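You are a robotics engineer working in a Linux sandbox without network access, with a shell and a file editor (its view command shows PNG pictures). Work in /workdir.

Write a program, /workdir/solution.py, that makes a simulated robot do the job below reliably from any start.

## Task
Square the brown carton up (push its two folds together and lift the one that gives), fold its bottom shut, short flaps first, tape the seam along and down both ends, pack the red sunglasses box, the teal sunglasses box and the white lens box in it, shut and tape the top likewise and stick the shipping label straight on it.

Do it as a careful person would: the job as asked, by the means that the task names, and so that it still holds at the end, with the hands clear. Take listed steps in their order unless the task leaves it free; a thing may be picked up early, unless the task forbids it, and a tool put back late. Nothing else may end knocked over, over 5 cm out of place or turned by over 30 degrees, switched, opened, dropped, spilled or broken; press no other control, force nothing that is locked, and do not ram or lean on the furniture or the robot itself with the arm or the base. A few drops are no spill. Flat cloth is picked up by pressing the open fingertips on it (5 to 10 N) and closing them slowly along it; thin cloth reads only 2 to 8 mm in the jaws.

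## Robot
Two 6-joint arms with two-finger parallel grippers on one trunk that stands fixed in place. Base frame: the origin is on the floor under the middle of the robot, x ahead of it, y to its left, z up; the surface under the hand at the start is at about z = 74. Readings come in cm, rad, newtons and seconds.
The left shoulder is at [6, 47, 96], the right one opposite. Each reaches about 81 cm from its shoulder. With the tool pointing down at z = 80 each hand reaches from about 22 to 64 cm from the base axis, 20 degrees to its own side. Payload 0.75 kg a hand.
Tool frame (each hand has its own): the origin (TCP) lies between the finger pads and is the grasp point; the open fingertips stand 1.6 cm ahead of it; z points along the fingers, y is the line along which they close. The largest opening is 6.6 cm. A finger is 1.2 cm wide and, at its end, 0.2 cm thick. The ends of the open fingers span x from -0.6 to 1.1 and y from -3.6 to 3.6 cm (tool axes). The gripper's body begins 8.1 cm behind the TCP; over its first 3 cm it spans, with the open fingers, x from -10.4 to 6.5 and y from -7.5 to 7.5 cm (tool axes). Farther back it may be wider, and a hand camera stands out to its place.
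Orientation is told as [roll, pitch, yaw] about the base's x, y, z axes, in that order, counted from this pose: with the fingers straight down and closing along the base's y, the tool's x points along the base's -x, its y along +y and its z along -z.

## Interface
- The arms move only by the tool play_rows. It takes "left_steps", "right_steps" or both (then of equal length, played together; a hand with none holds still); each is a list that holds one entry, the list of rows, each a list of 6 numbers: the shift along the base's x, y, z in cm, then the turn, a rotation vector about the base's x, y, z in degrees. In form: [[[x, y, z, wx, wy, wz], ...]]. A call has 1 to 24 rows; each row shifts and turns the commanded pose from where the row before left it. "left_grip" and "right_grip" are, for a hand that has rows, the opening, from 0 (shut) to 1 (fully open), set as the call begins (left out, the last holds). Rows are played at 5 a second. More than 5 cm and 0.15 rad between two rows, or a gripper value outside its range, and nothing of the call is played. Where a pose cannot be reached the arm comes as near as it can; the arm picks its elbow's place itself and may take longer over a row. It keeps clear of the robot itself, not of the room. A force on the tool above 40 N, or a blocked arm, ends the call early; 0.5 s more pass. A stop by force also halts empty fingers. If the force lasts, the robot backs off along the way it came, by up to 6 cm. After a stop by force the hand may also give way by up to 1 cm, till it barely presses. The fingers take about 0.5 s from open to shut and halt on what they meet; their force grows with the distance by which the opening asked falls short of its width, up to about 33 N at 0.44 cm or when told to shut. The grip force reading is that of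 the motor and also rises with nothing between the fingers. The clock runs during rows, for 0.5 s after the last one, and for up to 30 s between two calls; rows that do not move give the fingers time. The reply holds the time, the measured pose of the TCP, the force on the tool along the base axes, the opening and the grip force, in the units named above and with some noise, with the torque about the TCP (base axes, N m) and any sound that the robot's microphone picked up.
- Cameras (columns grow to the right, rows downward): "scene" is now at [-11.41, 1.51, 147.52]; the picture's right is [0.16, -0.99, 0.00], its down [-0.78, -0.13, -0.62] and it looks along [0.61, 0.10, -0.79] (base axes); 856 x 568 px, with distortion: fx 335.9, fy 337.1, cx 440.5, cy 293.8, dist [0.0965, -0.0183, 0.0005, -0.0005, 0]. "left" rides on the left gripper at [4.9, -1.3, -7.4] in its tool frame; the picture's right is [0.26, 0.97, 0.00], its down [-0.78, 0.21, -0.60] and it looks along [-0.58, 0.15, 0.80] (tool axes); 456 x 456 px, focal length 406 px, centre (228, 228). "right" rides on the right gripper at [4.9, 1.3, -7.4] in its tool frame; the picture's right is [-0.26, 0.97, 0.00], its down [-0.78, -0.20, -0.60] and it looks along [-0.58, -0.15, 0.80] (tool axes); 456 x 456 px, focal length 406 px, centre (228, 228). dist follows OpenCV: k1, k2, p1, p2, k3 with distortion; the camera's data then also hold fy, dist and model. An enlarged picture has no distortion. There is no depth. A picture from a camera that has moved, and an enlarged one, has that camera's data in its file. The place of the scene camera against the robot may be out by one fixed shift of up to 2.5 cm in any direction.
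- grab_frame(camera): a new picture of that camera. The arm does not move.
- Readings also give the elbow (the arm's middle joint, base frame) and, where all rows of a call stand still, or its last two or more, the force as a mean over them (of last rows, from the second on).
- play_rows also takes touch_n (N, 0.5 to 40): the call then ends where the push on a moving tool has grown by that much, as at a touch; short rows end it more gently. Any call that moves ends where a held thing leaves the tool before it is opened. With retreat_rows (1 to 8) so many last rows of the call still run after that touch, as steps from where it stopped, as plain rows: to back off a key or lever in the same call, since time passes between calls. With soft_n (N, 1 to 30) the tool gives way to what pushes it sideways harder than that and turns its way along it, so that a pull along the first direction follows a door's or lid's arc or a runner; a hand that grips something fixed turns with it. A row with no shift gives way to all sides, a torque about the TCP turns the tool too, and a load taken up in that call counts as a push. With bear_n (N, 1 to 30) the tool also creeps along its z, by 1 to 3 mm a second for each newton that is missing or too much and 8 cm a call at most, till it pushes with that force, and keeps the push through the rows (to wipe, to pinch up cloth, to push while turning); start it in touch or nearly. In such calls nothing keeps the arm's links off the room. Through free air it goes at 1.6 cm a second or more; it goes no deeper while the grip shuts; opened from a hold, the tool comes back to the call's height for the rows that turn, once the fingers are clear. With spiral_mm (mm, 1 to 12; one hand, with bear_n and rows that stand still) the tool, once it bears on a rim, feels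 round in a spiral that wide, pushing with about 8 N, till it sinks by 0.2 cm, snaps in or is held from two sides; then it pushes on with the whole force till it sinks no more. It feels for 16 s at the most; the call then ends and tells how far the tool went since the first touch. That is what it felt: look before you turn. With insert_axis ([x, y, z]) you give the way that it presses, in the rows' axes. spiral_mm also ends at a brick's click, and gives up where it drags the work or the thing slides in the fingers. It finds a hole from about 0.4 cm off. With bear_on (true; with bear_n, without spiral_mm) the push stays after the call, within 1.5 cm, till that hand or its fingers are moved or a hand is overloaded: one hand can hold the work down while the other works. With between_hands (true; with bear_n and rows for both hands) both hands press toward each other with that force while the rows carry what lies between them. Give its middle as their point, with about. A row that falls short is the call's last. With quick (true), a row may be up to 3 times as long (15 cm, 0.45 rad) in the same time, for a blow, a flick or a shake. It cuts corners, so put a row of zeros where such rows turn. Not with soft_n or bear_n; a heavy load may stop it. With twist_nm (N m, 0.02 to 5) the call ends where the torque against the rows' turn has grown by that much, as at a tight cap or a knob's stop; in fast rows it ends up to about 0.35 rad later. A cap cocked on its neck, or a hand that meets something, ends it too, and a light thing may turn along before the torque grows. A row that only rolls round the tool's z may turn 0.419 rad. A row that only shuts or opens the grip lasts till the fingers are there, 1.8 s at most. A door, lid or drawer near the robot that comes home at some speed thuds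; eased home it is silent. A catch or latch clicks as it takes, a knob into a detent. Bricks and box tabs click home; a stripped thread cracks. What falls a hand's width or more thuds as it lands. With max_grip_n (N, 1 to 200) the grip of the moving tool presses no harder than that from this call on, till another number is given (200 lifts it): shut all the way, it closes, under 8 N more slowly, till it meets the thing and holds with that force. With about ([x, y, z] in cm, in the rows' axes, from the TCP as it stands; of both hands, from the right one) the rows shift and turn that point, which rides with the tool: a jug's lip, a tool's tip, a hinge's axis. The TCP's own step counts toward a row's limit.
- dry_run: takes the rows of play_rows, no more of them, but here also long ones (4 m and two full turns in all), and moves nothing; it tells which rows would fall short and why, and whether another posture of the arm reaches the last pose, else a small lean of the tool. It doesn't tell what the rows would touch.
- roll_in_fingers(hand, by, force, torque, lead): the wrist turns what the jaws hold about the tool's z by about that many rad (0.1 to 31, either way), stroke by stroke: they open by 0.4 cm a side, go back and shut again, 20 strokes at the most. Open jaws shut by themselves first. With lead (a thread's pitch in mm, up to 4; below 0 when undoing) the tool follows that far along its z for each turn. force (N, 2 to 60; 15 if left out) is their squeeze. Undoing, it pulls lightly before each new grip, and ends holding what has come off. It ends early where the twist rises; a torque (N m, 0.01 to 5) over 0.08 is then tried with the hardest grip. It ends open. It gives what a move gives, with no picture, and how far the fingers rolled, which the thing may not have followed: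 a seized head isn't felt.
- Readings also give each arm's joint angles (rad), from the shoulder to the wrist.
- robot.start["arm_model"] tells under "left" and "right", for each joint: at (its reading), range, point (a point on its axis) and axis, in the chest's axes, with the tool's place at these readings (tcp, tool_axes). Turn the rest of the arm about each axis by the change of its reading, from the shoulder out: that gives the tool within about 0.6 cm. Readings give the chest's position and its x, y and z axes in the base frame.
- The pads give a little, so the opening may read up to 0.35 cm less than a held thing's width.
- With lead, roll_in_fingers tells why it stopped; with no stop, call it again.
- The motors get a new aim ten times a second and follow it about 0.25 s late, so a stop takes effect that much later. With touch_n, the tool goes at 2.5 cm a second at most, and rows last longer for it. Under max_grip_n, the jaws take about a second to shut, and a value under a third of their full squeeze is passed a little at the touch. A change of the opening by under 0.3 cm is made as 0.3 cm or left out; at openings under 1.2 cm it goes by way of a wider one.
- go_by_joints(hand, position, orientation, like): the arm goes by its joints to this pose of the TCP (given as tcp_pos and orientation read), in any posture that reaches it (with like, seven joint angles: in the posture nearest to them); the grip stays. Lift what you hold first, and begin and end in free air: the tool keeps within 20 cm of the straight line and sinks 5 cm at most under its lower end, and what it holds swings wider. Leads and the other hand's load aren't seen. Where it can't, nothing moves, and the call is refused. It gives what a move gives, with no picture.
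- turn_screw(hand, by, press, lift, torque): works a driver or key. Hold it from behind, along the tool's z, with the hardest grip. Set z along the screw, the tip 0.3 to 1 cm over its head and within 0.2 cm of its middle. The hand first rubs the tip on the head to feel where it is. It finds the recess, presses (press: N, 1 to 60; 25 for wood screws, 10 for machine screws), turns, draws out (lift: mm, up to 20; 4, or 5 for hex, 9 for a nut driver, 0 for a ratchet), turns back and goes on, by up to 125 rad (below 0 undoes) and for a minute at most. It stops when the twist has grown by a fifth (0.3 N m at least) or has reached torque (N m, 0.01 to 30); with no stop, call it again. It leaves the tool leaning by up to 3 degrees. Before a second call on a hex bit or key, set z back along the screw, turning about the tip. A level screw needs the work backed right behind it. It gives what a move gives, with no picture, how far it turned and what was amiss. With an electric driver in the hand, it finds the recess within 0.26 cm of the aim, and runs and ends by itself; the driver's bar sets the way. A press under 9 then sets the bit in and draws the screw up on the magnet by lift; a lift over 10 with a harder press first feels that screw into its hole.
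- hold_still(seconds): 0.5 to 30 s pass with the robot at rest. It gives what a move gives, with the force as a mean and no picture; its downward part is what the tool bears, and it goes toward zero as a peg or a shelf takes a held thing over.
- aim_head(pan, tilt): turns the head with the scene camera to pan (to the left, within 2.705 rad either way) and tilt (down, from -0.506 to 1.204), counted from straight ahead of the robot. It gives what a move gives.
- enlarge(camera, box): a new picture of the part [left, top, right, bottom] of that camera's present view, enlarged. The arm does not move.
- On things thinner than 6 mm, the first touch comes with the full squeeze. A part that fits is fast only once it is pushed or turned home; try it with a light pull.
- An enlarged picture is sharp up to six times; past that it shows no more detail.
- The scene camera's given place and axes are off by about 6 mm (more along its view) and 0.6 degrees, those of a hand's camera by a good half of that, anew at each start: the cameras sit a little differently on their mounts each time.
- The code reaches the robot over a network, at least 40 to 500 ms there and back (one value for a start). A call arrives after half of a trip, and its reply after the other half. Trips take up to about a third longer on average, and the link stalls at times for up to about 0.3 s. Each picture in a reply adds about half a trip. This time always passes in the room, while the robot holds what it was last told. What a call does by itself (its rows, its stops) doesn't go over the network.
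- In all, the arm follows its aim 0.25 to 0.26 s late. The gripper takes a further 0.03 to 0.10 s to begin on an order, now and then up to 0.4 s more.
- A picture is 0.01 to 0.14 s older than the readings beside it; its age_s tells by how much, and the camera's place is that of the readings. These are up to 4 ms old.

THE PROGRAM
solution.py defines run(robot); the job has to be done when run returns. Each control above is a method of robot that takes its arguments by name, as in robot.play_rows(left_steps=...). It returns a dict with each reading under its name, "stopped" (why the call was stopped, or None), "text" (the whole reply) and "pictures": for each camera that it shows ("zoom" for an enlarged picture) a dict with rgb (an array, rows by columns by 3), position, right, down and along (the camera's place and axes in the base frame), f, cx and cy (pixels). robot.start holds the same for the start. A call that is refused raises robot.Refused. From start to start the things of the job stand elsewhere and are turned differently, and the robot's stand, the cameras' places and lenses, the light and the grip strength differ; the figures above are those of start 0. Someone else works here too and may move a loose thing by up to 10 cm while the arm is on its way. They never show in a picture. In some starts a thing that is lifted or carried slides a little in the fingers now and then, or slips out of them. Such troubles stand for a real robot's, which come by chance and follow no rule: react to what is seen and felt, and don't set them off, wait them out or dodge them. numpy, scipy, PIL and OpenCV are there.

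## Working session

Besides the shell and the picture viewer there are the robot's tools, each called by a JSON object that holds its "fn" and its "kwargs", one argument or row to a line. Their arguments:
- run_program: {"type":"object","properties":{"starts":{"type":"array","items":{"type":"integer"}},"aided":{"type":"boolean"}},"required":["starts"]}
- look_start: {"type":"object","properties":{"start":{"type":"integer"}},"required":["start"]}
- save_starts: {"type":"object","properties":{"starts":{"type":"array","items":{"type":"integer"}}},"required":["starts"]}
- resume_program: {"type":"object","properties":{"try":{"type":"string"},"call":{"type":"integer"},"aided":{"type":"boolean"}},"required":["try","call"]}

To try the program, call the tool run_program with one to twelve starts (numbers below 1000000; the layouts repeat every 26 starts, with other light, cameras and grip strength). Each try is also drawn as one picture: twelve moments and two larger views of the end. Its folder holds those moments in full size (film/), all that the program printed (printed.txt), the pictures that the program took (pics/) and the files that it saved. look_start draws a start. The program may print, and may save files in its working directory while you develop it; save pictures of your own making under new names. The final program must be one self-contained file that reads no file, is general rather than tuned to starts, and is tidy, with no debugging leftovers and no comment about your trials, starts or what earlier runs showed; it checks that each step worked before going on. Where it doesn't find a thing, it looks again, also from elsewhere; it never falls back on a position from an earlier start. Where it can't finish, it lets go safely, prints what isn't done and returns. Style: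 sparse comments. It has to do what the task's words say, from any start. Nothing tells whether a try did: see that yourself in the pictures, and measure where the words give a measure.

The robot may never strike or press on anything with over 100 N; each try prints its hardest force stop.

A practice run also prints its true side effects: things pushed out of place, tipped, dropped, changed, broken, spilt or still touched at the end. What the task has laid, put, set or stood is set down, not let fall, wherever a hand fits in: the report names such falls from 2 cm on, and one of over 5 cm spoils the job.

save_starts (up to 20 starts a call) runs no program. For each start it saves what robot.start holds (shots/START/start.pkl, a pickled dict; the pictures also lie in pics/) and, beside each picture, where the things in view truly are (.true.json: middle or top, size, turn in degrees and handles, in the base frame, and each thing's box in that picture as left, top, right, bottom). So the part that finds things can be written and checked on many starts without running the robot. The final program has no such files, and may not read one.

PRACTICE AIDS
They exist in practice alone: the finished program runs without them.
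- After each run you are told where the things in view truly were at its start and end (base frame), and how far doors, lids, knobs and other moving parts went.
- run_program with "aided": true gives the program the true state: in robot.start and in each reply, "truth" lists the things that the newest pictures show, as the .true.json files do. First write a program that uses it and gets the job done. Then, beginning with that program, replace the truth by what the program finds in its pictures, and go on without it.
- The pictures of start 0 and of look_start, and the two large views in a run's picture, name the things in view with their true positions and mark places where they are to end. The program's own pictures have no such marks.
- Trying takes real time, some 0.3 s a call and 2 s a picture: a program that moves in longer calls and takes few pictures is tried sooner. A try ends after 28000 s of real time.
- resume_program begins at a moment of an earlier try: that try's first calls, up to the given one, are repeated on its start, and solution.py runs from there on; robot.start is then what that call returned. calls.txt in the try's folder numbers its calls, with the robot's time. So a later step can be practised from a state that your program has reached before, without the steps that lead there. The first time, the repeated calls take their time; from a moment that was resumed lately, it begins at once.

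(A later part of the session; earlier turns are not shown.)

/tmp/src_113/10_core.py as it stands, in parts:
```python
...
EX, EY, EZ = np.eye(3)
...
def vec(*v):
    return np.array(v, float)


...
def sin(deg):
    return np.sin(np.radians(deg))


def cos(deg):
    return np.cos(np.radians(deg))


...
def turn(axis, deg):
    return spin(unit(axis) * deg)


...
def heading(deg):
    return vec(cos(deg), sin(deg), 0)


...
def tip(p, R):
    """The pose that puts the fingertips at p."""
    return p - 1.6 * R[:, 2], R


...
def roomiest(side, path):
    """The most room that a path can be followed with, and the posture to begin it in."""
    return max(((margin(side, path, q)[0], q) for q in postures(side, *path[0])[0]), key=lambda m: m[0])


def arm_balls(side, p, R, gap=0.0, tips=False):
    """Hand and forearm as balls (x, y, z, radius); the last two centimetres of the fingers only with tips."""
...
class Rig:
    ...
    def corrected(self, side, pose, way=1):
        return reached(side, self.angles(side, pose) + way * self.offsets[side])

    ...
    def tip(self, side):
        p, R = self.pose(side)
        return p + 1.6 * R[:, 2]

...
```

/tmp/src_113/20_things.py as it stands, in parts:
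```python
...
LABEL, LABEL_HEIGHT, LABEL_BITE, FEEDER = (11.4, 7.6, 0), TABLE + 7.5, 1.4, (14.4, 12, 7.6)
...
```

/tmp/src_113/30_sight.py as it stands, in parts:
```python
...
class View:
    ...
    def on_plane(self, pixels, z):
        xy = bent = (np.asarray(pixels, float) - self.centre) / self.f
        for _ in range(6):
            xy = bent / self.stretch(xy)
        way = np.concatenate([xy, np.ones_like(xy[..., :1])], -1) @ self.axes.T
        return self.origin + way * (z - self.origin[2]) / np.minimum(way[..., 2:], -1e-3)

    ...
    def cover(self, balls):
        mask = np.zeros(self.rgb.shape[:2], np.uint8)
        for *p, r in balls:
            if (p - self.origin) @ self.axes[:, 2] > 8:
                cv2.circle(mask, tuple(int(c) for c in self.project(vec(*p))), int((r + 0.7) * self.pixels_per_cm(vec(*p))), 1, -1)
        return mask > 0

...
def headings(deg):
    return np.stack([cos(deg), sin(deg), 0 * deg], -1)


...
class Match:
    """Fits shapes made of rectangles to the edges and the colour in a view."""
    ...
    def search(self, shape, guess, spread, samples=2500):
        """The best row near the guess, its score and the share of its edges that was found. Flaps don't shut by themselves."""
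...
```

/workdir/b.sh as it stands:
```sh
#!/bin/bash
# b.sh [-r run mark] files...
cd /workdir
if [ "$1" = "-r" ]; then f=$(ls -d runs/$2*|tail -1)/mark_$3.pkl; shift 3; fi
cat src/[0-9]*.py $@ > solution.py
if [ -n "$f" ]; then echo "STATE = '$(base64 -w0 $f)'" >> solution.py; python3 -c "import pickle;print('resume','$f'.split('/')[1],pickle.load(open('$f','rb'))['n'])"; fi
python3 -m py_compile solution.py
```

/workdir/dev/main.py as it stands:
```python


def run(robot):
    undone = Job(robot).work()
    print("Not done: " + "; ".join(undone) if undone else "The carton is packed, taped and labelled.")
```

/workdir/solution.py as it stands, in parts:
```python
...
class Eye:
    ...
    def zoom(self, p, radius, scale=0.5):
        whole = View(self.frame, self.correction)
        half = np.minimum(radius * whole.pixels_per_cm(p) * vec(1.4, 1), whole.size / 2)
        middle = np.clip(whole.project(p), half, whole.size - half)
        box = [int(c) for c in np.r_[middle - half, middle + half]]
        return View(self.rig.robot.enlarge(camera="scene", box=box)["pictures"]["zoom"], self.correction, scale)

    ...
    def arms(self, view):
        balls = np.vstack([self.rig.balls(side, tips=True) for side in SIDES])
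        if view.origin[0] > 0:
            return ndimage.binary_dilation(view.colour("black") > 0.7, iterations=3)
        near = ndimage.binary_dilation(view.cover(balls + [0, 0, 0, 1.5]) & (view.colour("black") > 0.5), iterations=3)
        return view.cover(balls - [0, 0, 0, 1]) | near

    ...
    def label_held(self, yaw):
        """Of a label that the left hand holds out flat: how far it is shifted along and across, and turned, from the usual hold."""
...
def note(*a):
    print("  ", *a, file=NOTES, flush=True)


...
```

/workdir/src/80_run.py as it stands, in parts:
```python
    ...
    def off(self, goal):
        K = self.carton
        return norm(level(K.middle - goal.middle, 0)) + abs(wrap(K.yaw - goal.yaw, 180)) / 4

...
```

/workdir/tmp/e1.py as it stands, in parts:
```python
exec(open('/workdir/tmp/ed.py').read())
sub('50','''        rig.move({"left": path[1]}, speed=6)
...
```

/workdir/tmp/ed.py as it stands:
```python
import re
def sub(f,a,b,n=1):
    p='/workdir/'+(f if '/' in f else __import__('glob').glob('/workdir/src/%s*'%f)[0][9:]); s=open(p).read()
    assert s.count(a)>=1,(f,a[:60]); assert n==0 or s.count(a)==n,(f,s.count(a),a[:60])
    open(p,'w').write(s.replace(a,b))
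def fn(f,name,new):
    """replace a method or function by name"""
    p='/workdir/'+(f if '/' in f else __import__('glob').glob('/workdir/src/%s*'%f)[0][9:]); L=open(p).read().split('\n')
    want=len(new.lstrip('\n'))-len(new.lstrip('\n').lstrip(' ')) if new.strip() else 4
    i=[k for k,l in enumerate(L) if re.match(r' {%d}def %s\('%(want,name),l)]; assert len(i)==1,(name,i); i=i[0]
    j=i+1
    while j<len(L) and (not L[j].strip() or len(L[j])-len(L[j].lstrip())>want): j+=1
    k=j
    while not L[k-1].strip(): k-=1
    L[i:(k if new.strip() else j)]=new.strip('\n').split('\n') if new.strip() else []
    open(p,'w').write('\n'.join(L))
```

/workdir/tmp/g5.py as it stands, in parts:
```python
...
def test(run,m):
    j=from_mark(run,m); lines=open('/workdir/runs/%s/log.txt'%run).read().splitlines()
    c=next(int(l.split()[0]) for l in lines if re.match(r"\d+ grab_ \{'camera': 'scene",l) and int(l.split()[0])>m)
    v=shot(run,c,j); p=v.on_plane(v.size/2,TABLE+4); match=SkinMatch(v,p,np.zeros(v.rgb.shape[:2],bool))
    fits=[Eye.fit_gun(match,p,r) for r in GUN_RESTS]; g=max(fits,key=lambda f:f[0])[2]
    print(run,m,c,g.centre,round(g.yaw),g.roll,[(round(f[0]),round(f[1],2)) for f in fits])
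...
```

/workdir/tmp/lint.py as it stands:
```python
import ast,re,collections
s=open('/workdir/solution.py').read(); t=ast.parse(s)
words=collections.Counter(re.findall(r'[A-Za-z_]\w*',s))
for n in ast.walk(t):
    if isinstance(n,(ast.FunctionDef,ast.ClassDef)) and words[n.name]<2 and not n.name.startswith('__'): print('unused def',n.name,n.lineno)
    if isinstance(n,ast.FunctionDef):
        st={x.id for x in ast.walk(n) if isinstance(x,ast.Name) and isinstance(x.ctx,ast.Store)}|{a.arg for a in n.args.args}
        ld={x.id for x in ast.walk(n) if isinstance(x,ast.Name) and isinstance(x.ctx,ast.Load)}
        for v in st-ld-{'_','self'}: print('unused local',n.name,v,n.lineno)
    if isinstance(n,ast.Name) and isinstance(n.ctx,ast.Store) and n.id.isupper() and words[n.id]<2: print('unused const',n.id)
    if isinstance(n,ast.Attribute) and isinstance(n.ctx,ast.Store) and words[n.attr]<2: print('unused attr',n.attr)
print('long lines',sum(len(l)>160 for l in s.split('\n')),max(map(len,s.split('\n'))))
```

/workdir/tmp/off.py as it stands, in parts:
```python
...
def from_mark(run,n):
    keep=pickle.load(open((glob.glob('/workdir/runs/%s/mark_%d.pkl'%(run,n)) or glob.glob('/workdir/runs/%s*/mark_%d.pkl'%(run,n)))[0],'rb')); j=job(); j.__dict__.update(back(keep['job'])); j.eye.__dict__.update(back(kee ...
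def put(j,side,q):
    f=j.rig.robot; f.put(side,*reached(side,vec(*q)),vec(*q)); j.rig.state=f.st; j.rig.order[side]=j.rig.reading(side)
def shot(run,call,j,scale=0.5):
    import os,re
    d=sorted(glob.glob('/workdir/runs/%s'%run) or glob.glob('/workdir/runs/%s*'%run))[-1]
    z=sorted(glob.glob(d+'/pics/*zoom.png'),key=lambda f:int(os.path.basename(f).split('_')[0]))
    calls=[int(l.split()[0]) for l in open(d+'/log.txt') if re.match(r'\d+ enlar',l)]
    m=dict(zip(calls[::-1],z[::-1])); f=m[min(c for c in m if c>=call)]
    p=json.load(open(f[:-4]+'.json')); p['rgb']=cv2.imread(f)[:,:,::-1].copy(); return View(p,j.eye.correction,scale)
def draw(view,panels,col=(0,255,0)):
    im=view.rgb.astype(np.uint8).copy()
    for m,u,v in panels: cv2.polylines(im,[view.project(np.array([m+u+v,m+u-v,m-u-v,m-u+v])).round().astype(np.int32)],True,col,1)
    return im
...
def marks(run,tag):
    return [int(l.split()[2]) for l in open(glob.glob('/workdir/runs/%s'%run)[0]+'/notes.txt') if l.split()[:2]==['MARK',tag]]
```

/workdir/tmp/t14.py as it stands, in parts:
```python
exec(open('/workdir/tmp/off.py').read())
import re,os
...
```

View /workdir/runs/113_start89/film.png

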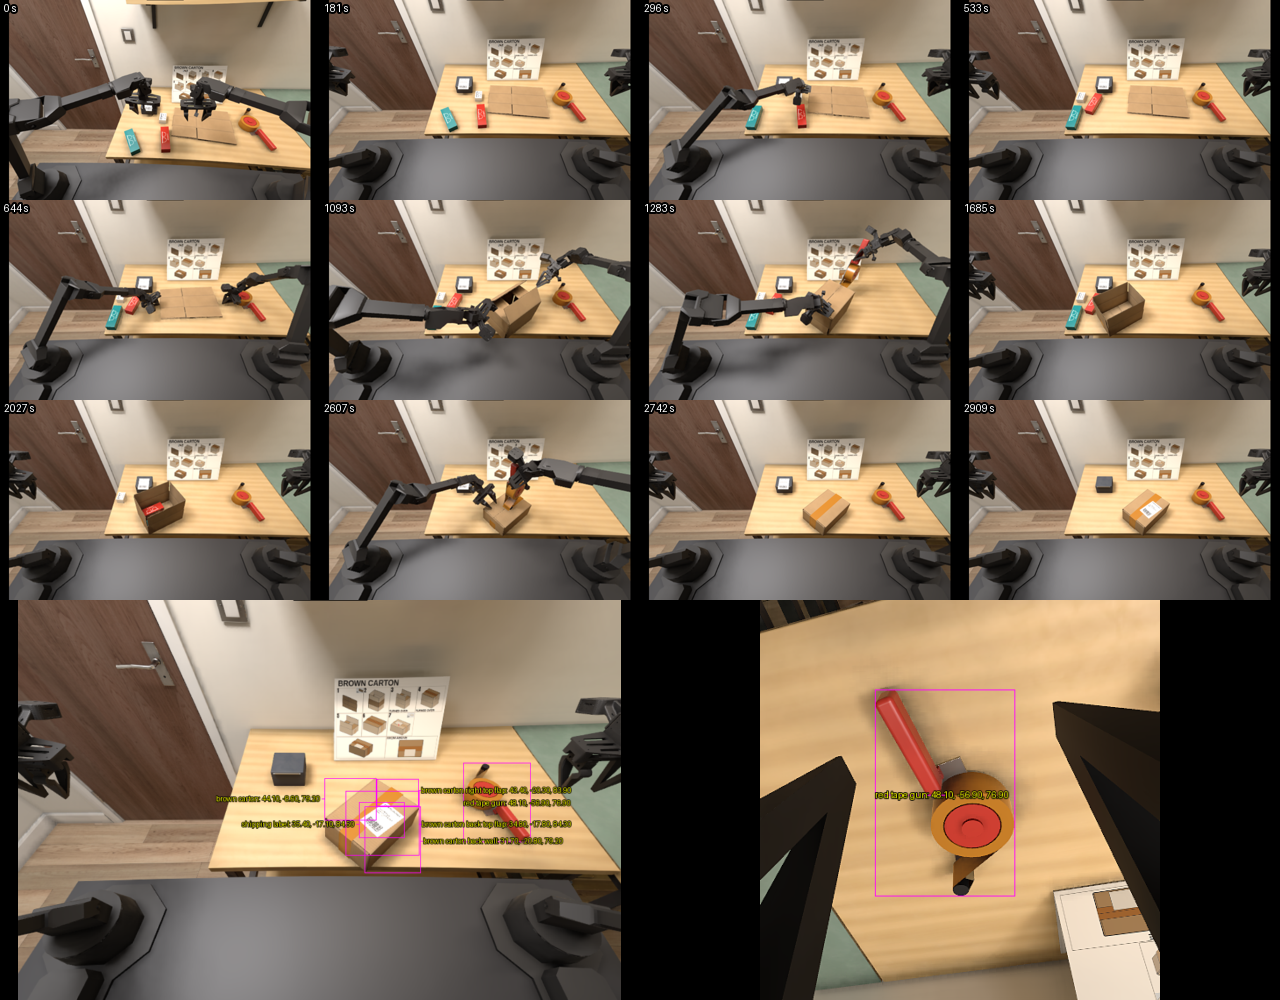

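```bash
cd /workdir; cat src/70_label.py; for s in 84 85 87 88 89 91 92 93 95; do echo "== $s"; sed -n '/MARK stick/,$p' runs/113_start$s/notes.txt | grep -v "carton 0\|plan\|MARK\|moved" | cut -c1-110 | sed 's/| truth.*//; s/  */ /g'; done
```

```text
    # ------------------------------------------------------------ the label

    def label_place(self):
        """On one of the long top flaps, along the seam."""
        K = self.carton
        goal = Item(K.top, K.yaw + 180 * (cos(K.yaw - SEAM) > 0), LABEL)
        goal.centre = K.top - 3.8 * goal.axes[:, 1]
        return goal

    def pressing(self, goal, others=None):
        options = []
        for lean, aside, q in product((10, 20, 30, 40), range(-30, 31, 15), (1, -1)):
            R = tool(-cos(lean) * EZ - sin(lean) * goal.axes[:, 0] + sin(aside) * goal.axes[:, 1], q * goal.axes[:, 1])
            options.append((abs(lean - 20) / 60 + abs(aside) / 20, [tip(goal.at(x, 0, z), R) for x, z in ((4, 7), (2.5, 0), (-4.5, 0))]))
        return self.plan("right", options, self.around("carton"), 4.0, others)

    def take_label(self):
        """Pinches the label's free end and draws it off the feeder. A hand's camera tells its distance best, the scene camera its turn."""
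        rig, goal = self.rig, self.label_place()
        near = self.eye.sheet(self.peek("left", self.label.centre, far=26), self.label.centre, self.label.yaw) or self.label
        label = Item(near.centre, self.label.yaw, LABEL)
        grip, way = level(label.at(LABEL_BITE - LABEL[0] / 2, 0, 0), LABEL_HEIGHT), label.axes[:, 0]
        options = []
        for aside, q, dip in product(range(-45, 46, 15), (1, -1), (18, 25)):
            hold = tool(heading(aside), q * EZ)
            path = [tip(grip - back * way + up * EZ, label.axes @ turn(EY, dip) @ hold) for back, up in ((5, 8), (4, 0), (0, 0), (4, 3), (8, 10))]
            laying = merit("left", [tip(goal.at(-4.4, 0, z), goal.axes @ turn(EY, 30) @ hold) for z in (14, 0)], self.around("carton"), 3.0)
            options += [(abs(aside) / 30 + dip / 50 - min(laying, 1), path, hold)] * int(laying > 0)
        path, self.label_hold = self.plan("left", options, self.around(), 3.0)
        self.enter("left", path, 3.5)
        rig.move({"left": path[1]}, speed=6)
        rig.settle("left", path[1][0])
        rig.nudge("left", 4 * way, speed=4)
        rig.settle("left", path[2][0])
        rig.grip("left", 0, max_grip_n=200)
        self.eye.show("pinched", grip, 9)
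        with suppress(Slipped):
            rig.move({"left": path[3]}, speed=3)
        rig.move({"left": path[4]}, speed=3)

    def label_in_hand(self):
        """Shows the label to the scene camera; one that has slipped still hangs on a finger by its glue.
        Gives the hand's turn and the fingertips' place on it."""
        rig, view, options = self.rig, self.eye.scene(), []
        rig.grip("left", 0, max_grip_n=200)
        rig.load["left"] = LABEL_BALLS
        for x, y, yaw in product((38, 43), (8, 15, 22), range(-95, 0, 15)):
            pose = tip(vec(x, y, 93), turn(EZ, yaw) @ turn(EY, -8) @ self.label_hold)
            turning = min(np.abs(q - rig.joints("left")).max() for q in postures("left", *pose)[0])
            behind = view.on_plane(view.project(vec(x, y, 93) + 4 * heading(yaw)), LABEL_HEIGHT)
            crowding = max(0, 2 - clearance(rig.balls("left", pose), self.around())) + max(0, 13 - norm(behind - self.label.centre)) / 4
            options.append((turning / 60 + crowding, [pose], yaw))
        path, yaw = self.plan("left", options, self.around())
        self.enter("left", path, 0)
        rig.wait(1)
        yaw = azimuth(rig.pose("left")[1] @ self.label_hold[0])
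        seen = self.eye.label_held(yaw)
        if seen is None:
            rig.load["left"] = NO_LOAD
            return None
        along, across, twist = seen * (np.abs(seen) > (0.7, 0.7, 4))
        return turn(EZ, -twist) @ self.label_hold, vec(LABEL_BITE - along, -across, 0)

    def lay_label(self, hold, bite):
        """Lets the label's far end down first, and holds that while the finger comes off the glue."""
        self.keep_track()
        rig, goal, free = self.rig, self.label_place(), LABEL[0] - bite[0]
        way = goal.axes[:, 0]

        def held(droop):
            return tip(goal.at(5.6 - free * cos(droop), bite[1], free * sin(droop)), goal.axes @ turn(EY, 30) @ hold)

        press = self.pressing(goal, [arm_balls("left", *held(8), 3.0)] * 2 + [arm_balls("left", *REST["left"])])
        self.approach({"left": [shifted(held(45), 6 * EZ), held(5)]}, None)
        rig.move({"left": shifted(held(45), 2.5 * EZ)}, speed=4)
        rig.settle("left", held(45)[0] + 2.5 * EZ)
        lag = level(rig.aim["left"][0] - held(45)[0], 0)
        rig.move({"left": [shifted(held(t), lag) for t in (45, 32, 20, 10)]}, speed=2.5)
        self.enter("right", press, 4.0)
        rig.move({"right": shifted(press[1], 2 * EZ)}, speed=5)
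        rig.touch("right", -4 * EZ)
        rig.nudge("right", -1.6 * EZ, speed=3)
        self.eye.show("pressed", goal.centre, 10)
        rig.grip("left", 1.5)
        rig.load["left"] = NO_LOAD
        rig.nudge("left", -4.5 * way, speed=2)
        self.eye.show("left", goal.centre, 10)
        rig.nudge("left", -3 * way + 6 * EZ, speed=6)
        rig.nudge("right", 7 * EZ, speed=6)

    def rub_label(self, label):
        rig, press = self.rig, self.pressing(label)
        self.approach({"right": press}, 4.0)
        rig.move({"right": tip(label.at(4.5, 0, 2), press[1][1])}, speed=6)
        rig.touch("right", -4 * EZ)
        depth = rig.tip("right")[2] - label.centre[2] - 1.5
        rig.move({"right": [tip(label.at(x, 0, depth + z), press[1][1]) for x in np.linspace(4.5, -4.5, 5) for z in (3.5, 0, 0, 3.5)]}, speed=4)
        rig.nudge("right", 5 * EZ)
== 84
 LOOK 1028 z79 [ 37.1 -12.9 -36.9 90. 90. 90. 90. 90. ] 
 sheet [ 55.36 26.86 -11.74] 38.43152650177595 0.9173265706175118
 sheet [56.15 27.28 -9.72] 48.37625424293486 0.9358823965351455
 in hand [-0.11 -0.35 -5.31 7.78] 12.599204367424115 0.5163353994109423
 TROUBLE 1051 the label isn't in the hand
 LOOK 1061 z79 [ 37. -12.9 -37.5 90. 90. 90. 90. 90. ] 
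 in hand [-0.24 -0.92 1.78 9.21] 18.05664046406789 0.7833301830171874
 LOOK 1093 z79 [ 37.1 -12.7 -37.5 90. 90. 90. 90. 90. ] 
 sheet [ 34.2 -15.67 -39.45] 41.99728519450905 0.9248661619359769
== 85
 LOOK 969 z79 [ 38.6 -13.3 -35.4 90. 90. 90. 90. 90. ] 
 sheet [60.88 25.45 12.45] 36.81814136917688 0.9302695678524515
 sheet [61.59 25.36 10.64] 24.17208966238064 0.9595992849272523
 in hand [-0.85 0.08 2.47 7.79] 16.193860048954914 0.9284740214441084
 LOOK 1026 z79 [ 38.6 -13.2 -35.4 90. 90. 90. 90. 90. ] 
 sheet [ 36.5 -15.89 -32.52] 41.49705220346695 0.9412337253619114
== 87
 LOOK 1016 z79 [ 37.4 -14.1 -37.6 90. 90. 90. 90. 90. ] 
 sheet [58.94 19.07 1.62] 38.474965327953285 0.9531016779116431
 sheet [59.12 19.68 3.95] 20.230795339080988 0.8627940119146322
 in hand [-0.27 -0.65 1.61 7.72] 18.612096339358594 0.8872372087974265
 LOOK 1060 z79 [ 37.1 -13.9 -37.7 90. 90. 90. 90. 90. ] 
 sheet [ 34.38 -17.21 -37.77] 41.608236085205064 0.9327534350393848
== 88
 LOOK 1164 z79 [ 37.8 -14.3 -42.3 90. 90. 90. 90. 90. ] 
 sheet [63.82 14.27 5.19] 34.10538555696236 0.8512307401167235
 sheet [63.98 14.58 6.61] 43.59227044612754 0.930728187401438
 in hand [-0.27 0.02 -2.1 6.47] 13.385781309670719 0.7095938890536432
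 LOOK 1209 z79 [ 37.8 -14.2 -42.4 90. 90. 90. 90. 90. ] 
 sheet [ 34.48 -16.48 -41.85] 41.40586528411051 0.9188599385893907
== 89
 LOOK 1308 z79 [ 37.7 -15.1 -46.7 90. 90. 90. 90. 90. ] 
 sheet [61.6 13.19 -0.77] 37.07010652669115 0.9262169702074693
 sheet [61.18 13.18 2.2 ] 28.800828057591566 0.9010316908134605
 in hand [ 0.85 -0.15 7.02 7.12] 14.192659670361321 0.7934169794025016
 LOOK 1366 z79 [ 37.9 -15. -46.4 90. 90. 90. 90. 90. ] 
 sheet [ 35.5 -17.29 -51.45] 41.24992120563952 0.9125294095577018
== 91
 LOOK 1041 z79 [ 36.8 -13.6 -39.8 90. 90. 90. 90. 90. ] 
 sheet [56.54 7.26 35.3 ] 38.25816982105485 0.933068126513209
 sheet [57.17 7.55 33.62] 36.0392337231405 0.8963521630007709
 in hand [-0.11 -0.05 -2.5 8.2 ] 9.931446511888828 0.6617007034960195
 TROUBLE 1070 the label isn't in the hand
 LOOK 1080 z79 [ 36.2 -14.5 -36. 90. 90. 90. 90. 90. ] 
 in hand [ -0.65 -0.35 -18.03 7.08] 12.57310256294064 0.6865192629809395
 LOOK 1114 z79 [ 36.1 -14.2 -36.3 90. 90. 90. 90. 90. ] 
 sheet [ 32.48 -17.09 -32.97] 41.461001221496666 0.9324401628352034
== 92
 LOOK 1036 z79 [ 38.1 -13.3 -38. 90. 90. 90. 90. 90. ] 
 sheet [69.49 21.26 -5.1 ] 35.0745947938848 0.8890962223259523
 sheet [69.33 20.99 -2.28] 41.18069826821329 0.9119112332666812
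 in hand [-0.07 0.14 -0.48 7.87] 14.659598578946651 0.8213056508864629
 LOOK 1098 z79 [ 37.9 -13. -37.3 90. 90. 90. 90. 90. ] 
 sheet [ 35.51 -15.68 -38.35] 42.04238984525256 0.9409416997231005
== 93
 LOOK 1090 z79 [ 36.7 -13.2 -40.5 90. 90. 90. 90. 90. ] 
 sheet [54.85 28.57 -0.37] 38.69036598748269 0.9386332186010772
 sheet [56.05 27.98 -0.11] 44.04522621998444 0.9132190858331469
 in hand [0.14 0.16 2.75 7.09] 8.437959128113535 0.5565223753099657
 TROUBLE 1113 the label isn't in the hand
 LOOK 1121 z79 [ 36.7 -13.3 -40.4 90. 90. 90. 90. 90. ] 
 in hand [-1.24 0.37 -1.49 7.75] 17.181527128797676 0.9396274179179825
 LOOK 1151 z79 [ 36.7 -13.3 -40.4 90. 90. 90. 90. 90. ] 
 sheet [ 34.4 -16.13 -42. ] 42.218153183279895 0.9411555978252928
== 95
 LOOK 1184 z79 [ 37.4 -14. -40.1 90. 90. 90. 90. 90. ] 
 sheet [52.01 27.67 12.03] 37.64973323930461 0.9378328725144099
 sheet [52.7 27.65 12.34] 39.442002234891504 0.9472082977949543
 in hand [-0.8 0.24 -0.52 7.67] 16.781252603740448 0.9316145620604936
 LOOK 1239 z79 [ 37.3 -13.8 -40. 90. 90. 90. 90. 90. ] 
 sheet [ 34.81 -16.67 -40.49] 41.69669269477093 0.932273749302643
```

```bash
cd /workdir; sed -n '/def label_held/,/def shape/p' src/40_eye.py; sed -n '/^class View/,/^class GunMatch/p' src/30_sight.py; for s in 84 85 87 88 89 91 92 93 95; do sed -n '/MARK stick/,$p' runs/113_start$s/log.txt | grep -A1 "hold_" | grep enlar | awk -v s=$s '{printf "113.%s:%s ", s, $1}'; done > tmp/l.txt; cat tmp/l.txt; python3 tmp/pp.py 4 400 $(cat tmp/l.txt)
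```

```text
    def label_held(self, yaw):
        """Of a label that the left hand holds out flat: how far it is shifted along and across, and turned, from the usual hold."""
        p = self.rig.tip("left")

        def shape(q):
class View:
    """A picture with its camera, whose place is corrected by a shift and a small turn."""

    def __init__(self, picture, correction=np.zeros(6), scale=1.0):
        self.rgb = cv2.resize(picture["rgb"], None, fx=scale, fy=scale, interpolation=cv2.INTER_AREA).astype(np.float32)
        self.origin = vec(*picture["position"]) + correction[:3]
        self.axes = spin(correction[3:]) @ np.column_stack([picture[k] for k in ("right", "down", "along")])
        self.f = scale * vec(picture["f"], picture.get("fy", picture["f"]))
        self.centre = scale * (vec(picture["cx"], picture["cy"]) + 0.5) - 0.5
        self.bulge = picture.get("dist", (0, 0))[:2]
        self.size, self.whole = vec(*self.rgb.shape[1::-1]), "dist" in picture

    def stretch(self, xy):
        q = np.minimum((xy ** 2).sum(-1, keepdims=True), 3)
        return 1 + q * (self.bulge[0] + q * self.bulge[1])

    def project(self, points):
        d = (points - self.origin) @ self.axes
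        xy = d[..., :2] / np.maximum(d[..., 2:], 1)
        return (xy * self.stretch(xy) if self.bulge[0] else xy) * self.f + self.centre

    def on_plane(self, pixels, z):
        xy = bent = (np.asarray(pixels, float) - self.centre) / self.f
        for _ in range(6):
            xy = bent / self.stretch(xy)
        way = np.concatenate([xy, np.ones_like(xy[..., :1])], -1) @ self.axes.T
        return self.origin + way * (z - self.origin[2]) / np.minimum(way[..., 2:], -1e-3)

    def pixels_per_cm(self, p):
        return self.f[0] / max(1.0, (p - self.origin) @ self.axes[:, 2])

    def index(self, points):
        """Rows and columns of points, and whether they are in the picture."""
        uv = np.rint(self.project(points))
        near = np.clip(uv, 0, self.size - 1).astype(np.int32)
        return near[..., 1], near[..., 0], (near == uv).all(-1)

    def at(self, image, points):
        rows, columns, inside = self.index(points)
        return image[rows, columns] * inside

    def cover(self, balls):
        mask = np.zeros(self.rgb.shape[:2], np.uint8)
        for *p, r in balls:
            if (p - self.origin) @ self.axes[:, 2] > 8:
                cv2.circle(mask, tuple(int(c) for c in self.project(vec(*p))), int((r + 0.7) * self.pixels_per_cm(vec(*p))), 1, -1)
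        return mask > 0

    def colour(self, name):
        """How much each pixel looks like the named colour, from 0 to 1. The table's wood sets the scale."""
        r, g, b = np.log(blur(self.rgb, 0.7) + 4).transpose(2, 0, 1)
        x, y = r - g, g - b
        wooden = ramp(x, -0.05, 0.03) * ramp(x, 0.55, 0.45) * ramp(y, 0.12, 0.2) * ramp(y, 0.75, 0.6)
        light = g - percentile(g, wooden > 0.9, 80)
        table = (wooden > 0.9) & (r < np.log(252)) & (light > -0.4)
        if name == "brown":
            hue = blur(x / np.maximum(x + y, 0.1), 1.5)
            card = wooden * np.maximum(ramp(hue - percentile(hue, table, 25), 0.005, 0.04), ramp(light, -0.3, -0.9))
            return np.maximum(card, 0.7 * self.colour("orange"))
        if name == "white":
            return ramp(x + y - percentile(x + y, table, 60), -0.33, -0.42) * ramp(x, -0.25, -0.12) * ramp(light, -0.3, -0.05)
        if name == "pale":
            return ramp((x + y) / max(0.2, percentile(x + y, table, 60)), 0.55, 0.35) * ramp(light, -0.1, 0.1)
        if name == "reddish":
            return ramp(x - np.maximum(y, 0), 0, 0.2) * ramp(x, 0.4, 0.6)
        return {"red": ramp(x - np.maximum(y, 0), 0.25, 0.45), "teal": ramp(x, -0.1, -0.3) * ramp(y, -0.3, -0.2),
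                "orange": ramp(y, 0.62, 0.85) * ramp(x - y, 0.1, -0.1),
                "black": ramp(light, -0.5, -0.9) * ramp(np.abs(x) + np.abs(y), 0.75, 0.55)}[name]

    def edges(self, length):
        """For twelve directions, how sharp an edge of this length runs through each pixel."""
        log = np.log(self.rgb + 12)
        layers = blur(np.dstack([log.mean(2), 0.7 * (log[..., 0] - log[..., 2])]), 0.9)
        gx, gy = (cv2.Sobel(layers, cv2.CV_32F, k, 1 - k, scale=1 / 8) for k in (1, 0))
        n = int(length / 2) + 1
        v, u = np.mgrid[-n:n + 1, -n:n + 1]
        steep = []
        for t in range(0, 180, 15):
            line = np.exp(-((u * cos(t) + v * sin(t)) / (0.7 * n)) ** 2 - ((v * cos(t) - u * sin(t)) / 0.7) ** 2)
            across = (gy * cos(t) - gx * sin(t)).astype(np.float32)
            steep.append(np.abs(cv2.filter2D(across, -1, line / line.sum())).max(2))
        most = np.max(steep, 0) + 1e-6
        return [ramp(g - blur(g, 4), 0.002, 0.016) * ramp(g / most, 0.55, 0.85) for g in steep]


def headings(deg):
    return np.stack([cos(deg), sin(deg), 0 * deg], -1)


def carton_panels(q, height, based, sealed):
    """The carton as rectangles (middle and two half sides) for rows q of x, y, yaw, corner and four flap angles.

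    It lies on a long wall if height is None. A rectangle's four edges and its colour get weights; shared edges count once."""
    a, corner, K = headings(q[:, 2]), q[:, 3:4], Carton
    up = headings(q[:, 2] - 90) if height is None else np.tile(EZ, (len(q), 1))
    b = cos(corner) * a + sin(corner) * np.cross(up, a)
    middle = np.c_[q[:, :2], np.full(len(q), height or TABLE + K.BOARD)] + (height is None) * K.WIDE * b
    panels, weights = [], []
    for i, (kind, k) in enumerate(FLAPS):
        short = kind == "short"
        u = k * np.cross(up, b) if short else -k * np.cross(up, a)
        wall, half = middle + k * (K.LONG * a if short else K.WIDE * b) - 0.2 * u, (K.WIDE * b if short else K.LONG * a)
        high, t = K.WALL - short * K.BOARD, q[:, 4 + i:5 + i]
        d = sin(t) * u + cos(t) * up
        panels.append((wall, half, high * up))
        weights.append((short, short, 0.7, 0 if sealed else 0.7, 1))
        if not sealed:
            panels.append((wall + (high + 0.2 * sin(t)) * up + K.FLAP / 2 * d, half, K.FLAP / 2 * d))
            weights.append((0.7, 0.7, 0, 1.3, 1))
        if not based:
            panels.append((wall - (high + K.FLAP / 2) * up, half, K.FLAP / 2 * up))
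            weights.append((short, short, 1, 0, 1))
    if sealed:
        panels.append((middle + (K.WALL + 0.3) * up, (K.LONG + 0.2) * a, (K.WIDE + 0.2) * b))
        weights.append((1.3, 1.3, 1.3, 1.3, 1))
    if based:
        panels.append((middle - (K.WALL + 0.2) * up, K.LONG * a, K.WIDE * b))
        weights.append((0, 0, 0, 0, 1))
    return np.transpose(panels, (2, 0, 1, 3)), np.array(weights, float)


def box_panels(q, size, floor, sides=1):
    """A box or, with no height, a sheet, for rows q of x, y and yaw."""
    middle = np.c_[q[:, :2], np.full(len(q), floor + size[2] / 2)]
    x, y, z = headings(q[:, 2]) * size[0] / 2, headings(q[:, 2] + 90) * size[1] / 2, np.tile(EZ * size[2] / 2, (len(q), 1))
    panels = [(middle + z, x, y)] + [(middle + k * out, along, z) for out, along in ((x, y), (y, x)) for k in (-1, 1) if size[2]]
    weights = [(1, 1, 1, 1, 1)] + [(0.5, 0.5, 0.7, 0, sides)] * (len(panels) - 1)
    return np.transpose(panels, (2, 0, 1, 3)), np.array(weights, float)


class Match:
    """Fits shapes made of rectangles to the edges and the colour in a view."""
    ALONG = np.linspace(-0.84, 0.84, 6)
    SPOTS = np.vstack([np.c_[np.full(6, k), t] for t in [ALONG] for k in (-1, 1)] + [np.c_[t, np.full(6, k)] for t in [ALONG] for k in (-1, 1)]
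                      + [list(product((-0.7, 0, 0.7), repeat=2))])

    def __init__(self, view, near, colour, weight, hidden, before=()):
        middle, _, half = STAND[0]
        self.view, self.cm = view, view.pixels_per_cm(near)
        self.before = np.reshape([(middle + half * EZ, half * EX, half * EY), *before], (1, -1, 3, 3))
        self.open = ~hidden
        self.colour = weight * (2 * view.colour(colour) - 1)
        sharp = view.edges(1.4 * self.cm)
        self.levels = []
        for reach in (1.0, 0.45, 0.14):
            disc = cv2.getStructuringElement(cv2.MORPH_ELLIPSE, (2 * int(0.7 * reach * self.cm) + 1,) * 2)
            self.levels.append(np.array([blur(cv2.dilate(e, disc), 0.6 * reach * self.cm) for e in sharp]))

    def score(self, shape, q, level):
        """For each row of q: the length of edge that is found, less what is missing, plus the area in the right colour; and the share found."""
        panels, weights = shape(q)
        view, n = self.view, len(q)
        points = panels[:, :, None, 0] + self.SPOTS @ panels[:, :, 1:]
        frames = np.concatenate([panels, np.repeat(self.before, n, 0)], 1) - [view.origin, 0 * EZ, 0 * EZ]
        duals = np.linalg.inv(frames + 1e-4 * np.eye(3)).transpose(0, 2, 3, 1).reshape(n, 3, -1)
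        depth, u, v = np.split((points.reshape(n, -1, 3) - view.origin).astype(np.float32) @ duals.astype(np.float32), 3, axis=2)
        behind = ((depth > 1.009) & (np.maximum(np.abs(u), np.abs(v)) < depth)).any(2).reshape(points.shape[:3])
        rows, columns, inside = view.index(points)
        seen = inside & ~behind & self.open[rows, columns]
        sides = (view.project(panels[:, :, :1] + panels[:, :, 1:]) - view.project(panels[:, :, :1] - panels[:, :, 1:])) / self.cm
        area = np.abs(sides[..., 0, 0] * sides[..., 1, 1] - sides[..., 0, 1] * sides[..., 1, 0])
        sides = sides[:, :, [1, 1, 0, 0]]
        lengths = np.linalg.norm(sides, axis=3)
        lengths *= weights[:, :4] * (0.5 + 0.5 * ramp(area / (lengths.max(2) + 1e-6), 0, 0.9))[..., None]
        bins = np.rint(np.arctan2(sides[..., 1], sides[..., 0]) * 12 / np.pi).astype(int) % 12
        share = np.repeat(lengths / 6, 6, 2) * seen[..., :24]
        found = (self.levels[level][np.repeat(bins, 6, 2), rows[..., :24], columns[..., :24]] * share).sum((1, 2))
        coloured = ((self.colour[rows[..., 24:], columns[..., 24:]] * seen[..., 24:]).mean(2) * area) @ weights[:, 4]
        return found - 0.25 * share.sum((1, 2)) + coloured, found / (share.sum((1, 2)) + 1)

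    def search(self, shape, guess, spread, samples=2500):
        """The best row near the guess, its score and the share of its edges that was found. Flaps don't shut by themselves."""
        dice, guess, spread = np.random.default_rng(0), vec(*guess), vec(*spread)
        n, step = len(guess), vec(1, 1, 4, 5, 8, 8, 8, 8)[:len(guess)] * (spread > 0)

        def rate(q, level):
            doubt = np.log1p((((q - guess) / (spread + 1e-9)) ** 2)).sum(1) + np.maximum(q - guess - 12, 0)[:, 4:].sum(1)
            return np.concatenate([self.score(shape, q[i:i + 150], level)[0] for i in range(0, len(q), 150)]) - 1.5 * doubt

        def improve(q, level, size, count):
            trials = q[:, None] + size * step * dice.normal(size=(len(q), count, n)) * (dice.random((len(q), count, n)) < 0.5)
            trials[:, 0] = q
            return trials[np.arange(len(q)), rate(trials.reshape(-1, n), level).reshape(len(q), -1).argmax(1)]

        def sweep(q, level):
            for i in np.flatnonzero(spread[4:]) + 4:
                trials = np.repeat(q[:, None], 27, 1)
                trials[:, 1:, i] = np.arange(-20, 106, 5)
                q = trials[np.arange(len(q)), rate(trials.reshape(-1, n), level).reshape(len(q), -1).argmax(1)]
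            return q

        def best(q, level, count):
            kept = []
            for row in q[np.argsort(-rate(q, level))[:200]]:
                if len(kept) < count and all((np.abs(row - k) > 1.2 * step + 1e-6).any() for k in kept):
                    kept.append(row)
            return np.array(kept)

        q = guess + dice.uniform(-1, 1, (samples, n)) * spread * (np.arange(n) < 4) * np.linspace(0.3, 3, samples)[:, None] ** [1, 1, 0.6, 0.6, 0, 0, 0, 0][:n]
        q = best(q, 0, 8)
        for level, size, count in ((0, 1.2, 8), (0, 0.8, 5), (1, 0.5, 3), (1, 0.35, 2), (2, 0.2, 1), (2, 0.12, 1)):
            for _ in range(3):
                q = improve(q, level, size, 30)
            q = best(sweep(q, level) if size in (1.2, 0.5) else q, level, count)
        score, share = self.score(shape, q, 2)
        return q[0], score[0], share[0]


def ring(x, y, z, radius, count):
    return [(vec(x, y, z) + radius * heading(t), 3.14 * radius / count * heading(t + 90)) for t in np.linspace(0, 360, count, False)]


class GunMatch(Match):
113.84:1051 113.84:1068 113.85:993 113.87:1038 113.88:1187 113.89:1333 113.91:1070 113.91:1087 113.92:1069 113.93:1113 113.93:1129 113.95:1206 
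```

View /workdir/tmp/m.png

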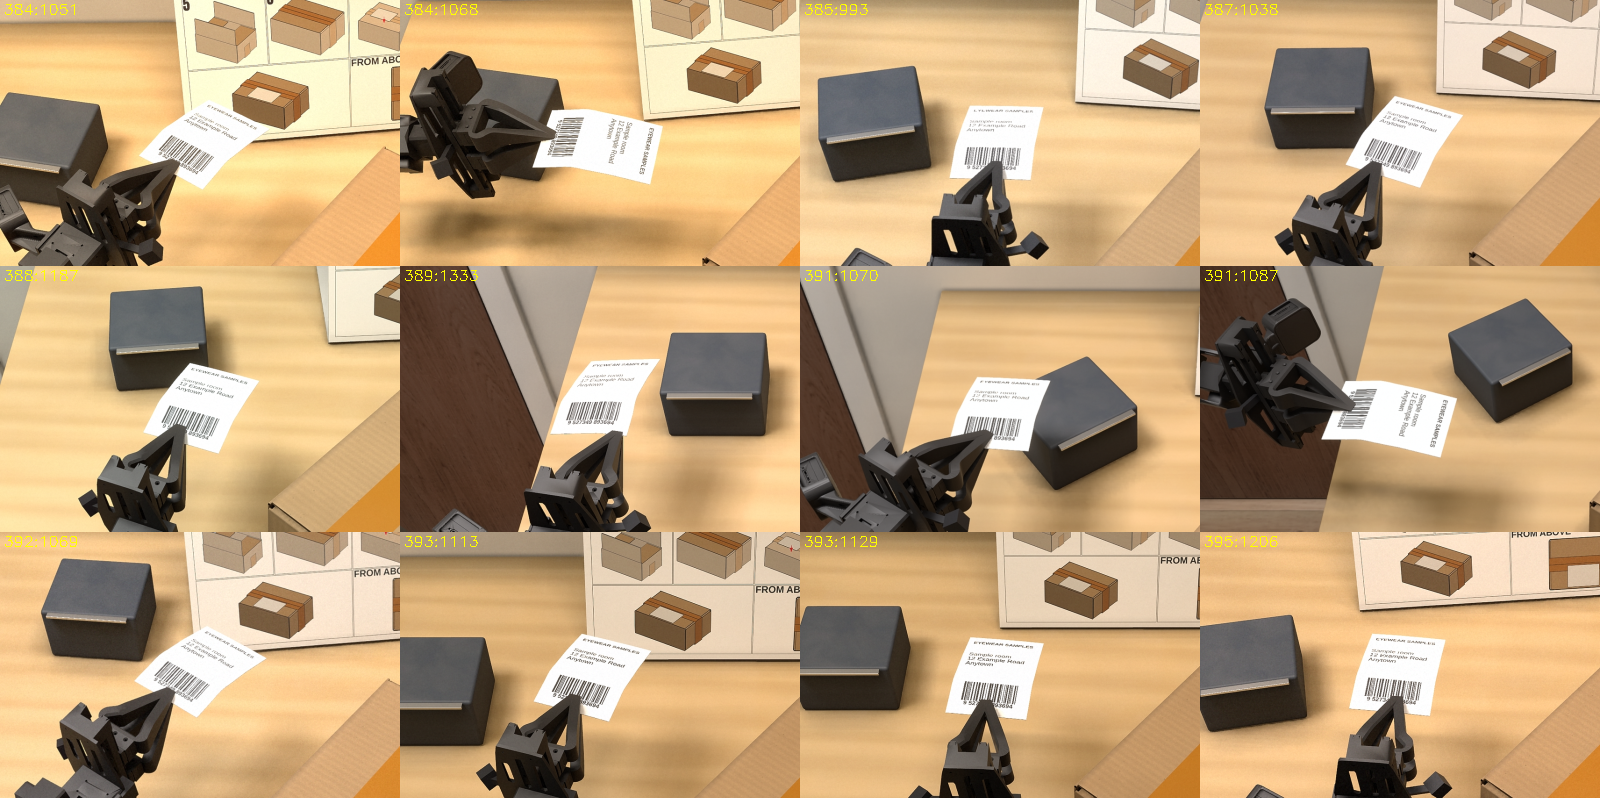

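```bash
cd /workdir; grep -n "^LABEL" src/*.py; cat > tmp/t15.py <<'E'
exec(open('/workdir/tmp/off.py').read())
import re
old={'84:1051':-35,'84:1068':-95,'85:993':-5,'87:1038':-20,'88:1187':-20,'89:1333':-5,'91:1070':-5,'91:1087':-80,'92:1069':-35,'93:1113':-20,'93:1129':-5,'95:1206':-5}
ims=[]
for key,yaw in old.items():
    s,c=key.split(':'); run='113_start'+s; c=int(c)
    j=from_mark(run,[m for m in marks(run,'stick') if m>c][0])
    l=[l for l in open('runs/%s/log.txt'%run) if l.startswith('%d hold_'%(c-1))][0]
    t=vec(*map(float,re.search(r'L d\[[^\]]*\] tip\[([^\]]*)\]',l).group(1).split()))
    R=turn(EZ,yaw)@turn(EY,-8)@j.label_hold; q=roomiest('left',[tip(t,R)])[1]; put(j,'left',q)
    P,S=j.rig.corrected('left',tip(t,R)); p=P+1.6*S[:,2]
    view=shot(run,c,j); hid=view.cover(arm_balls('left',*tip(p,R),0))
    def make(n,parts):
        def shape(q):
            x, y = headings(yaw + q[:, 2]), headings(yaw + q[:, 2] + 90)
            halves = np.stack([cos(t) * x - sin(t) * EZ for t in (k * q[:, 3:] - 8 for k in parts)], 1) * LABEL[0] / 2 / n
            middles = (p + (q[:, :1] - LABEL_BITE) * x + q[:, 1:2] * y)[:, None] + 2 * halves.cumsum(1) - halves
            return np.stack([middles, halves, 0 * halves + LABEL[1] / 2 * y[:, None]], 2), np.array([(i == 0, i == n - 1, 1, 1, 1) for i in range(n)], float)
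        return shape
    m=Match(view,p,'white',0.25,hid); o=[]
    for n,parts in ((2,(0,1)),(4,(0,0.65,0.93,1)),(3,(0,0.8,1))):
        sh=make(n,parts); q,score,share=m.search(sh,(0,0,0,25),(0.8,0.8,25,8),1500); o.append('%s %.0f %.2f'%(q,score,share))
    print(key,' | '.join(o)); ims.append(cv2.resize(draw(view,sh(q[None])[0][0]),(400,266))[:,:,::-1])
cv2.imwrite('tmp/m.png',np.vstack([np.hstack(ims[i:i+4]) for i in range(0,12,4)]))
E
python3 tmp/t15.py
```

```text
src/20_things.py:251:LABEL, LABEL_HEIGHT, LABEL_BITE, FEEDER = (11.4, 7.6, 0), TABLE + 7.5, 1.4, (14.4, 12, 7.6)
src/20_things.py:252:LABEL_BALLS = np.array([(0, 0, 5.5, 3.8), (0, 0, 8.5, 3.8)])
84:1051 [  0.4  -2.6 -10.   28.8] 24 0.56 | [-0.4 -2.4 -4.  24.3] 22 0.61 | [-0.4 -2.5 -3.6 26. ] 22 0.62
84:1068 [ 1.2 -3.2 -3.5 23. ] 39 0.92 | [ 0.9 -3.1  0.8 24.6] 38 0.91 | [ 1.1 -3.  -1.9 22.3] 39 0.94
85:993 [-1.2 -0.   3.5 25.3] 28 0.84 | [-0.8  0.2  2.3 24.1] 27 0.91 | [-0.9  0.1  1.3 23.1] 29 0.95
87:1038 [ 0.5  0.2 -0.1 24.1] 32 0.82 | [ 0.7  0.4  0.7 20.8] 32 0.89 | [ 0.6  0.4 -0.6 21.6] 31 0.90
88:1187 [ 0.7  0.6  2.4 26.3] 29 0.76 | [ 0.6  0.8  1.6 21.2] 29 0.82 | [ 0.3  0.1  6.2 19.9] 20 0.48
89:1333 [-0.6 -2.9 -2.  27.8] 25 0.73 | [-0.5 -2.7 -0.8 23.7] 23 0.64 | [-0.2 -2.8 -1.4 26.1] 23 0.63
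91:1070 [-1.4 -1.5 -0.9 26.1] 29 0.89 | [-1.1 -1.3 -0.4 23.3] 27 0.94 | [-1.1 -1.4 -0.3 24.7] 28 0.90
91:1087 [  0.5  -2.4 -16.9  26.1] 39 0.86 | [  0.2  -2.1 -14.7  27. ] 37 0.89 | [  0.2  -2.4 -14.2  24.4] 39 0.89
92:1069 [-0.5  0.6  6.  26.5] 20 0.49 | [-0.2  1.4  2.1 24.1] 25 0.79 | [-0.3  1.3  5.3 27.3] 20 0.64
93:1113 [ -0.2  -3.2 -13.3  23.5] 22 0.60 | [  0.1  -3.2 -10.9  23.4] 19 0.51 | [-0.2 -3.3 -9.6 23.1] 21 0.59
93:1129 [-2.4 -2.8 -4.7 28.3] 25 0.83 | [-0.8 -2.5 -2.9 33.5] 24 0.79 | [-2.4 -2.6 -3.5 25.9] 25 0.82
95:1206 [ 0.2  1.3  0.9 23.2] 29 0.83 | [ 0.1  1.5 -0.4 19.7] 29 0.91 | [ 0.3  1.2  1.6 21.5] 28 0.81
```

```bash
cd /workdir; python3 - <<'E'
s=open('tmp/t15.py').read()
s=s.replace("P,S=j.rig.corrected('left',tip(t,R)); p=P+1.6*S[:,2]\n","view=shot(run,c,j); p=view.on_plane((view.size-1)/2,93.2)-4*heading(yaw)\n")
s=s.replace("(2,(0,1)),(4,(0,0.65,0.93,1)),(3,(0,0.8,1))","(2,(0,1)),(3,(0,0.8,1)),(4,(0,0.65,0.93,1))")
open('tmp/t15.py','w').write(s)
E
python3 tmp/t15.py; sed -n '/    def zoom/,/    def closer/p' src/40_eye.py
```

```text
84:1051 [ 0.  -1.  -6.2 25.2] 21 0.57 | [-0.3 -0.8 -0.1 23.9] 26 0.80 | [-0.2 -0.7  0.  23.6] 27 0.77
84:1068 [ 0.1 -1.3 -4.4 21.4] 37 0.93 | [-0.1 -1.1 -0.9 24.4] 37 0.95 | [-0.1 -1.  -0.5 23.4] 37 0.94
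85:993 [-0.7 -0.   0.4 26.7] 29 0.89 | [-0.7 -0.   1.7 22.8] 27 0.93 | [-0.6 -0.1  3.1 22.9] 27 0.90
87:1038 [-0.2 -0.8 -1.2 26.2] 34 0.92 | [-0.3 -0.8 -0.3 22.9] 33 0.94 | [-0.2 -0.6 -0.7 22.5] 33 0.94
88:1187 [-0.6 -0.5 -0.6 24.2] 28 0.87 | [-0.4 -0.4  0.1 23.3] 29 0.90 | [-0.4 -0.5  0.6 22.2] 30 0.93
89:1333 [ 0.7 -0.1 -0.7 24.8] 27 0.72 | [ 0.7 -0.2  1.3 22.7] 25 0.67 | [ 0.7 -0.2  2.3 23.2] 25 0.67
91:1070 [-0.9 -0.3 -1.4 31.1] 26 0.85 | [-0.9 -0.3 -1.3 27.2] 27 0.85 | [-0.3 -0.3  0.4 28.3] 24 0.78
91:1087 [ -0.6  -1.1 -17.6  23.6] 38 0.89 | [ -0.7  -0.8 -17.3  24.2] 38 0.95 | [ -0.8  -0.8 -16.5  22.9] 38 0.93
92:1069 [-0.1 -0.4 -1.5 26.4] 29 0.82 | [-0.1 -0.1 -1.4 22.7] 29 0.88 | [-0.  -0.  -1.3 22.5] 29 0.85
93:1113 [-1.2  0.1 -1.7 26.5] 29 0.87 | [-1.   0.1  0.7 24.7] 28 0.90 | [-1.1  0.2  0.9 21.9] 29 0.92
93:1129 [-1.1  0.2 -2.3 27.3] 30 0.93 | [-1.1  0.2 -0.1 24.9] 29 0.91 | [-1.   0.3 -0.9 22.8] 28 0.94
95:1206 [-0.7 -0.1 -0.4 25.8] 30 0.92 | [-0.6  0.1 -1.1 22.4] 30 0.94 | [-0.5  0.  -0.8 22.6] 29 0.94
    def zoom(self, p, radius, scale=0.5):
        whole = View(self.frame, self.correction)
        half = np.minimum(radius * whole.pixels_per_cm(p) * vec(1.4, 1), whole.size / 2)
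        middle = np.clip(whole.project(p), half, whole.size - half)
        box = [int(c) for c in np.r_[middle - half, middle + half]]
        return View(self.rig.robot.enlarge(camera="scene", box=box)["pictures"]["zoom"], self.correction, scale)

    def closer(self, view, p, radius):
```

```bash
cd /workdir; cat > tmp/e2.py <<'E'
exec(open('/workdir/tmp/ed.py').read())
fn('40','label_held','''    def label_held(self, yaw):
        """Of a label that droops from the left hand: how far it is shifted along and across, and turned, from the usual hold."""
        p = self.rig.tip("left")

        def shape(q):
            x, y = headings(yaw + q[:, 2]), headings(yaw + q[:, 2] + 90)
            halves = np.stack([cos(t) * x - sin(t) * EZ for t in (part * q[:, 3:] - 8 for part in (0, 0.65, 0.93, 1))], 1) * LABEL[0] / 8
            middles = (p + (q[:, :1] - LABEL_BITE) * x + q[:, 1:2] * y)[:, None] + 2 * halves.cumsum(1) - halves
            across = np.broadcast_to(LABEL[1] / 2 * y[:, None], halves.shape)
            return np.stack([middles, halves, across], 2), np.array([(i == 0, i == 3, 1, 1, 1) for i in range(4)], float)

        view = self.zoom(p + 4 * heading(yaw), 13)
        q, score, share = Match(view, p, "white", 0.25, self.arms(view)).search(shape, (0, 0, 0, 23), (0.8, 0.8, 25, 3), 1500)
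        note("in hand", q, score, share)
        return q[:3] if share > 0.55 and score > 16 else None
''')
sub('70','(0.7, 0.7, 4)','(0.7, 0.7, 1.5)')
E
python3 tmp/e2.py; python3 final.py; python3 tmp/lint.py; wc solution.py; cat final.py
```

```text
2730 lines
unused def run 2727
long lines 1 163
  2729  18423 142115 solution.py
"""Builds the final solution.py: src without the logging lines."""
import ast, glob, re
s = "".join(open(f).read() for f in sorted(glob.glob('/workdir/src/[0-9]*.py'))) + open('/workdir/dev/main.py').read()
L = [l for l in s.split('\n') if not re.match(r'\s*(note|mark|self\.eye\.show|self\.show)\(', l)]
s = '\n'.join(L)
ast.parse(s)
assert not re.search(r'\b(note|mark|show)\(', s)
open('/workdir/solution.py', 'w').write(s)
print(len(L), 'lines')
```

```bash
cd /workdir; awk 'length>160 {print FILENAME": "FNR}' src/[0-9]*.py; ./b.sh dev/log.py; python3 -c "import ast;ast.parse(open('/workdir/solution.py').read())"; python3 tmp/h2.py 2>&1 | tail -3; df -h /workdir | tail -1
```

```text
src/80_run.py: 280
    part,seeds=int(sys.argv[1]),[int(s) for s in sys.argv[2].split(',')]
                   ~~~~~~~~^^^
IndexError: list index out of range
/dev/vda        252G  4.1G   78G   5% /
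```

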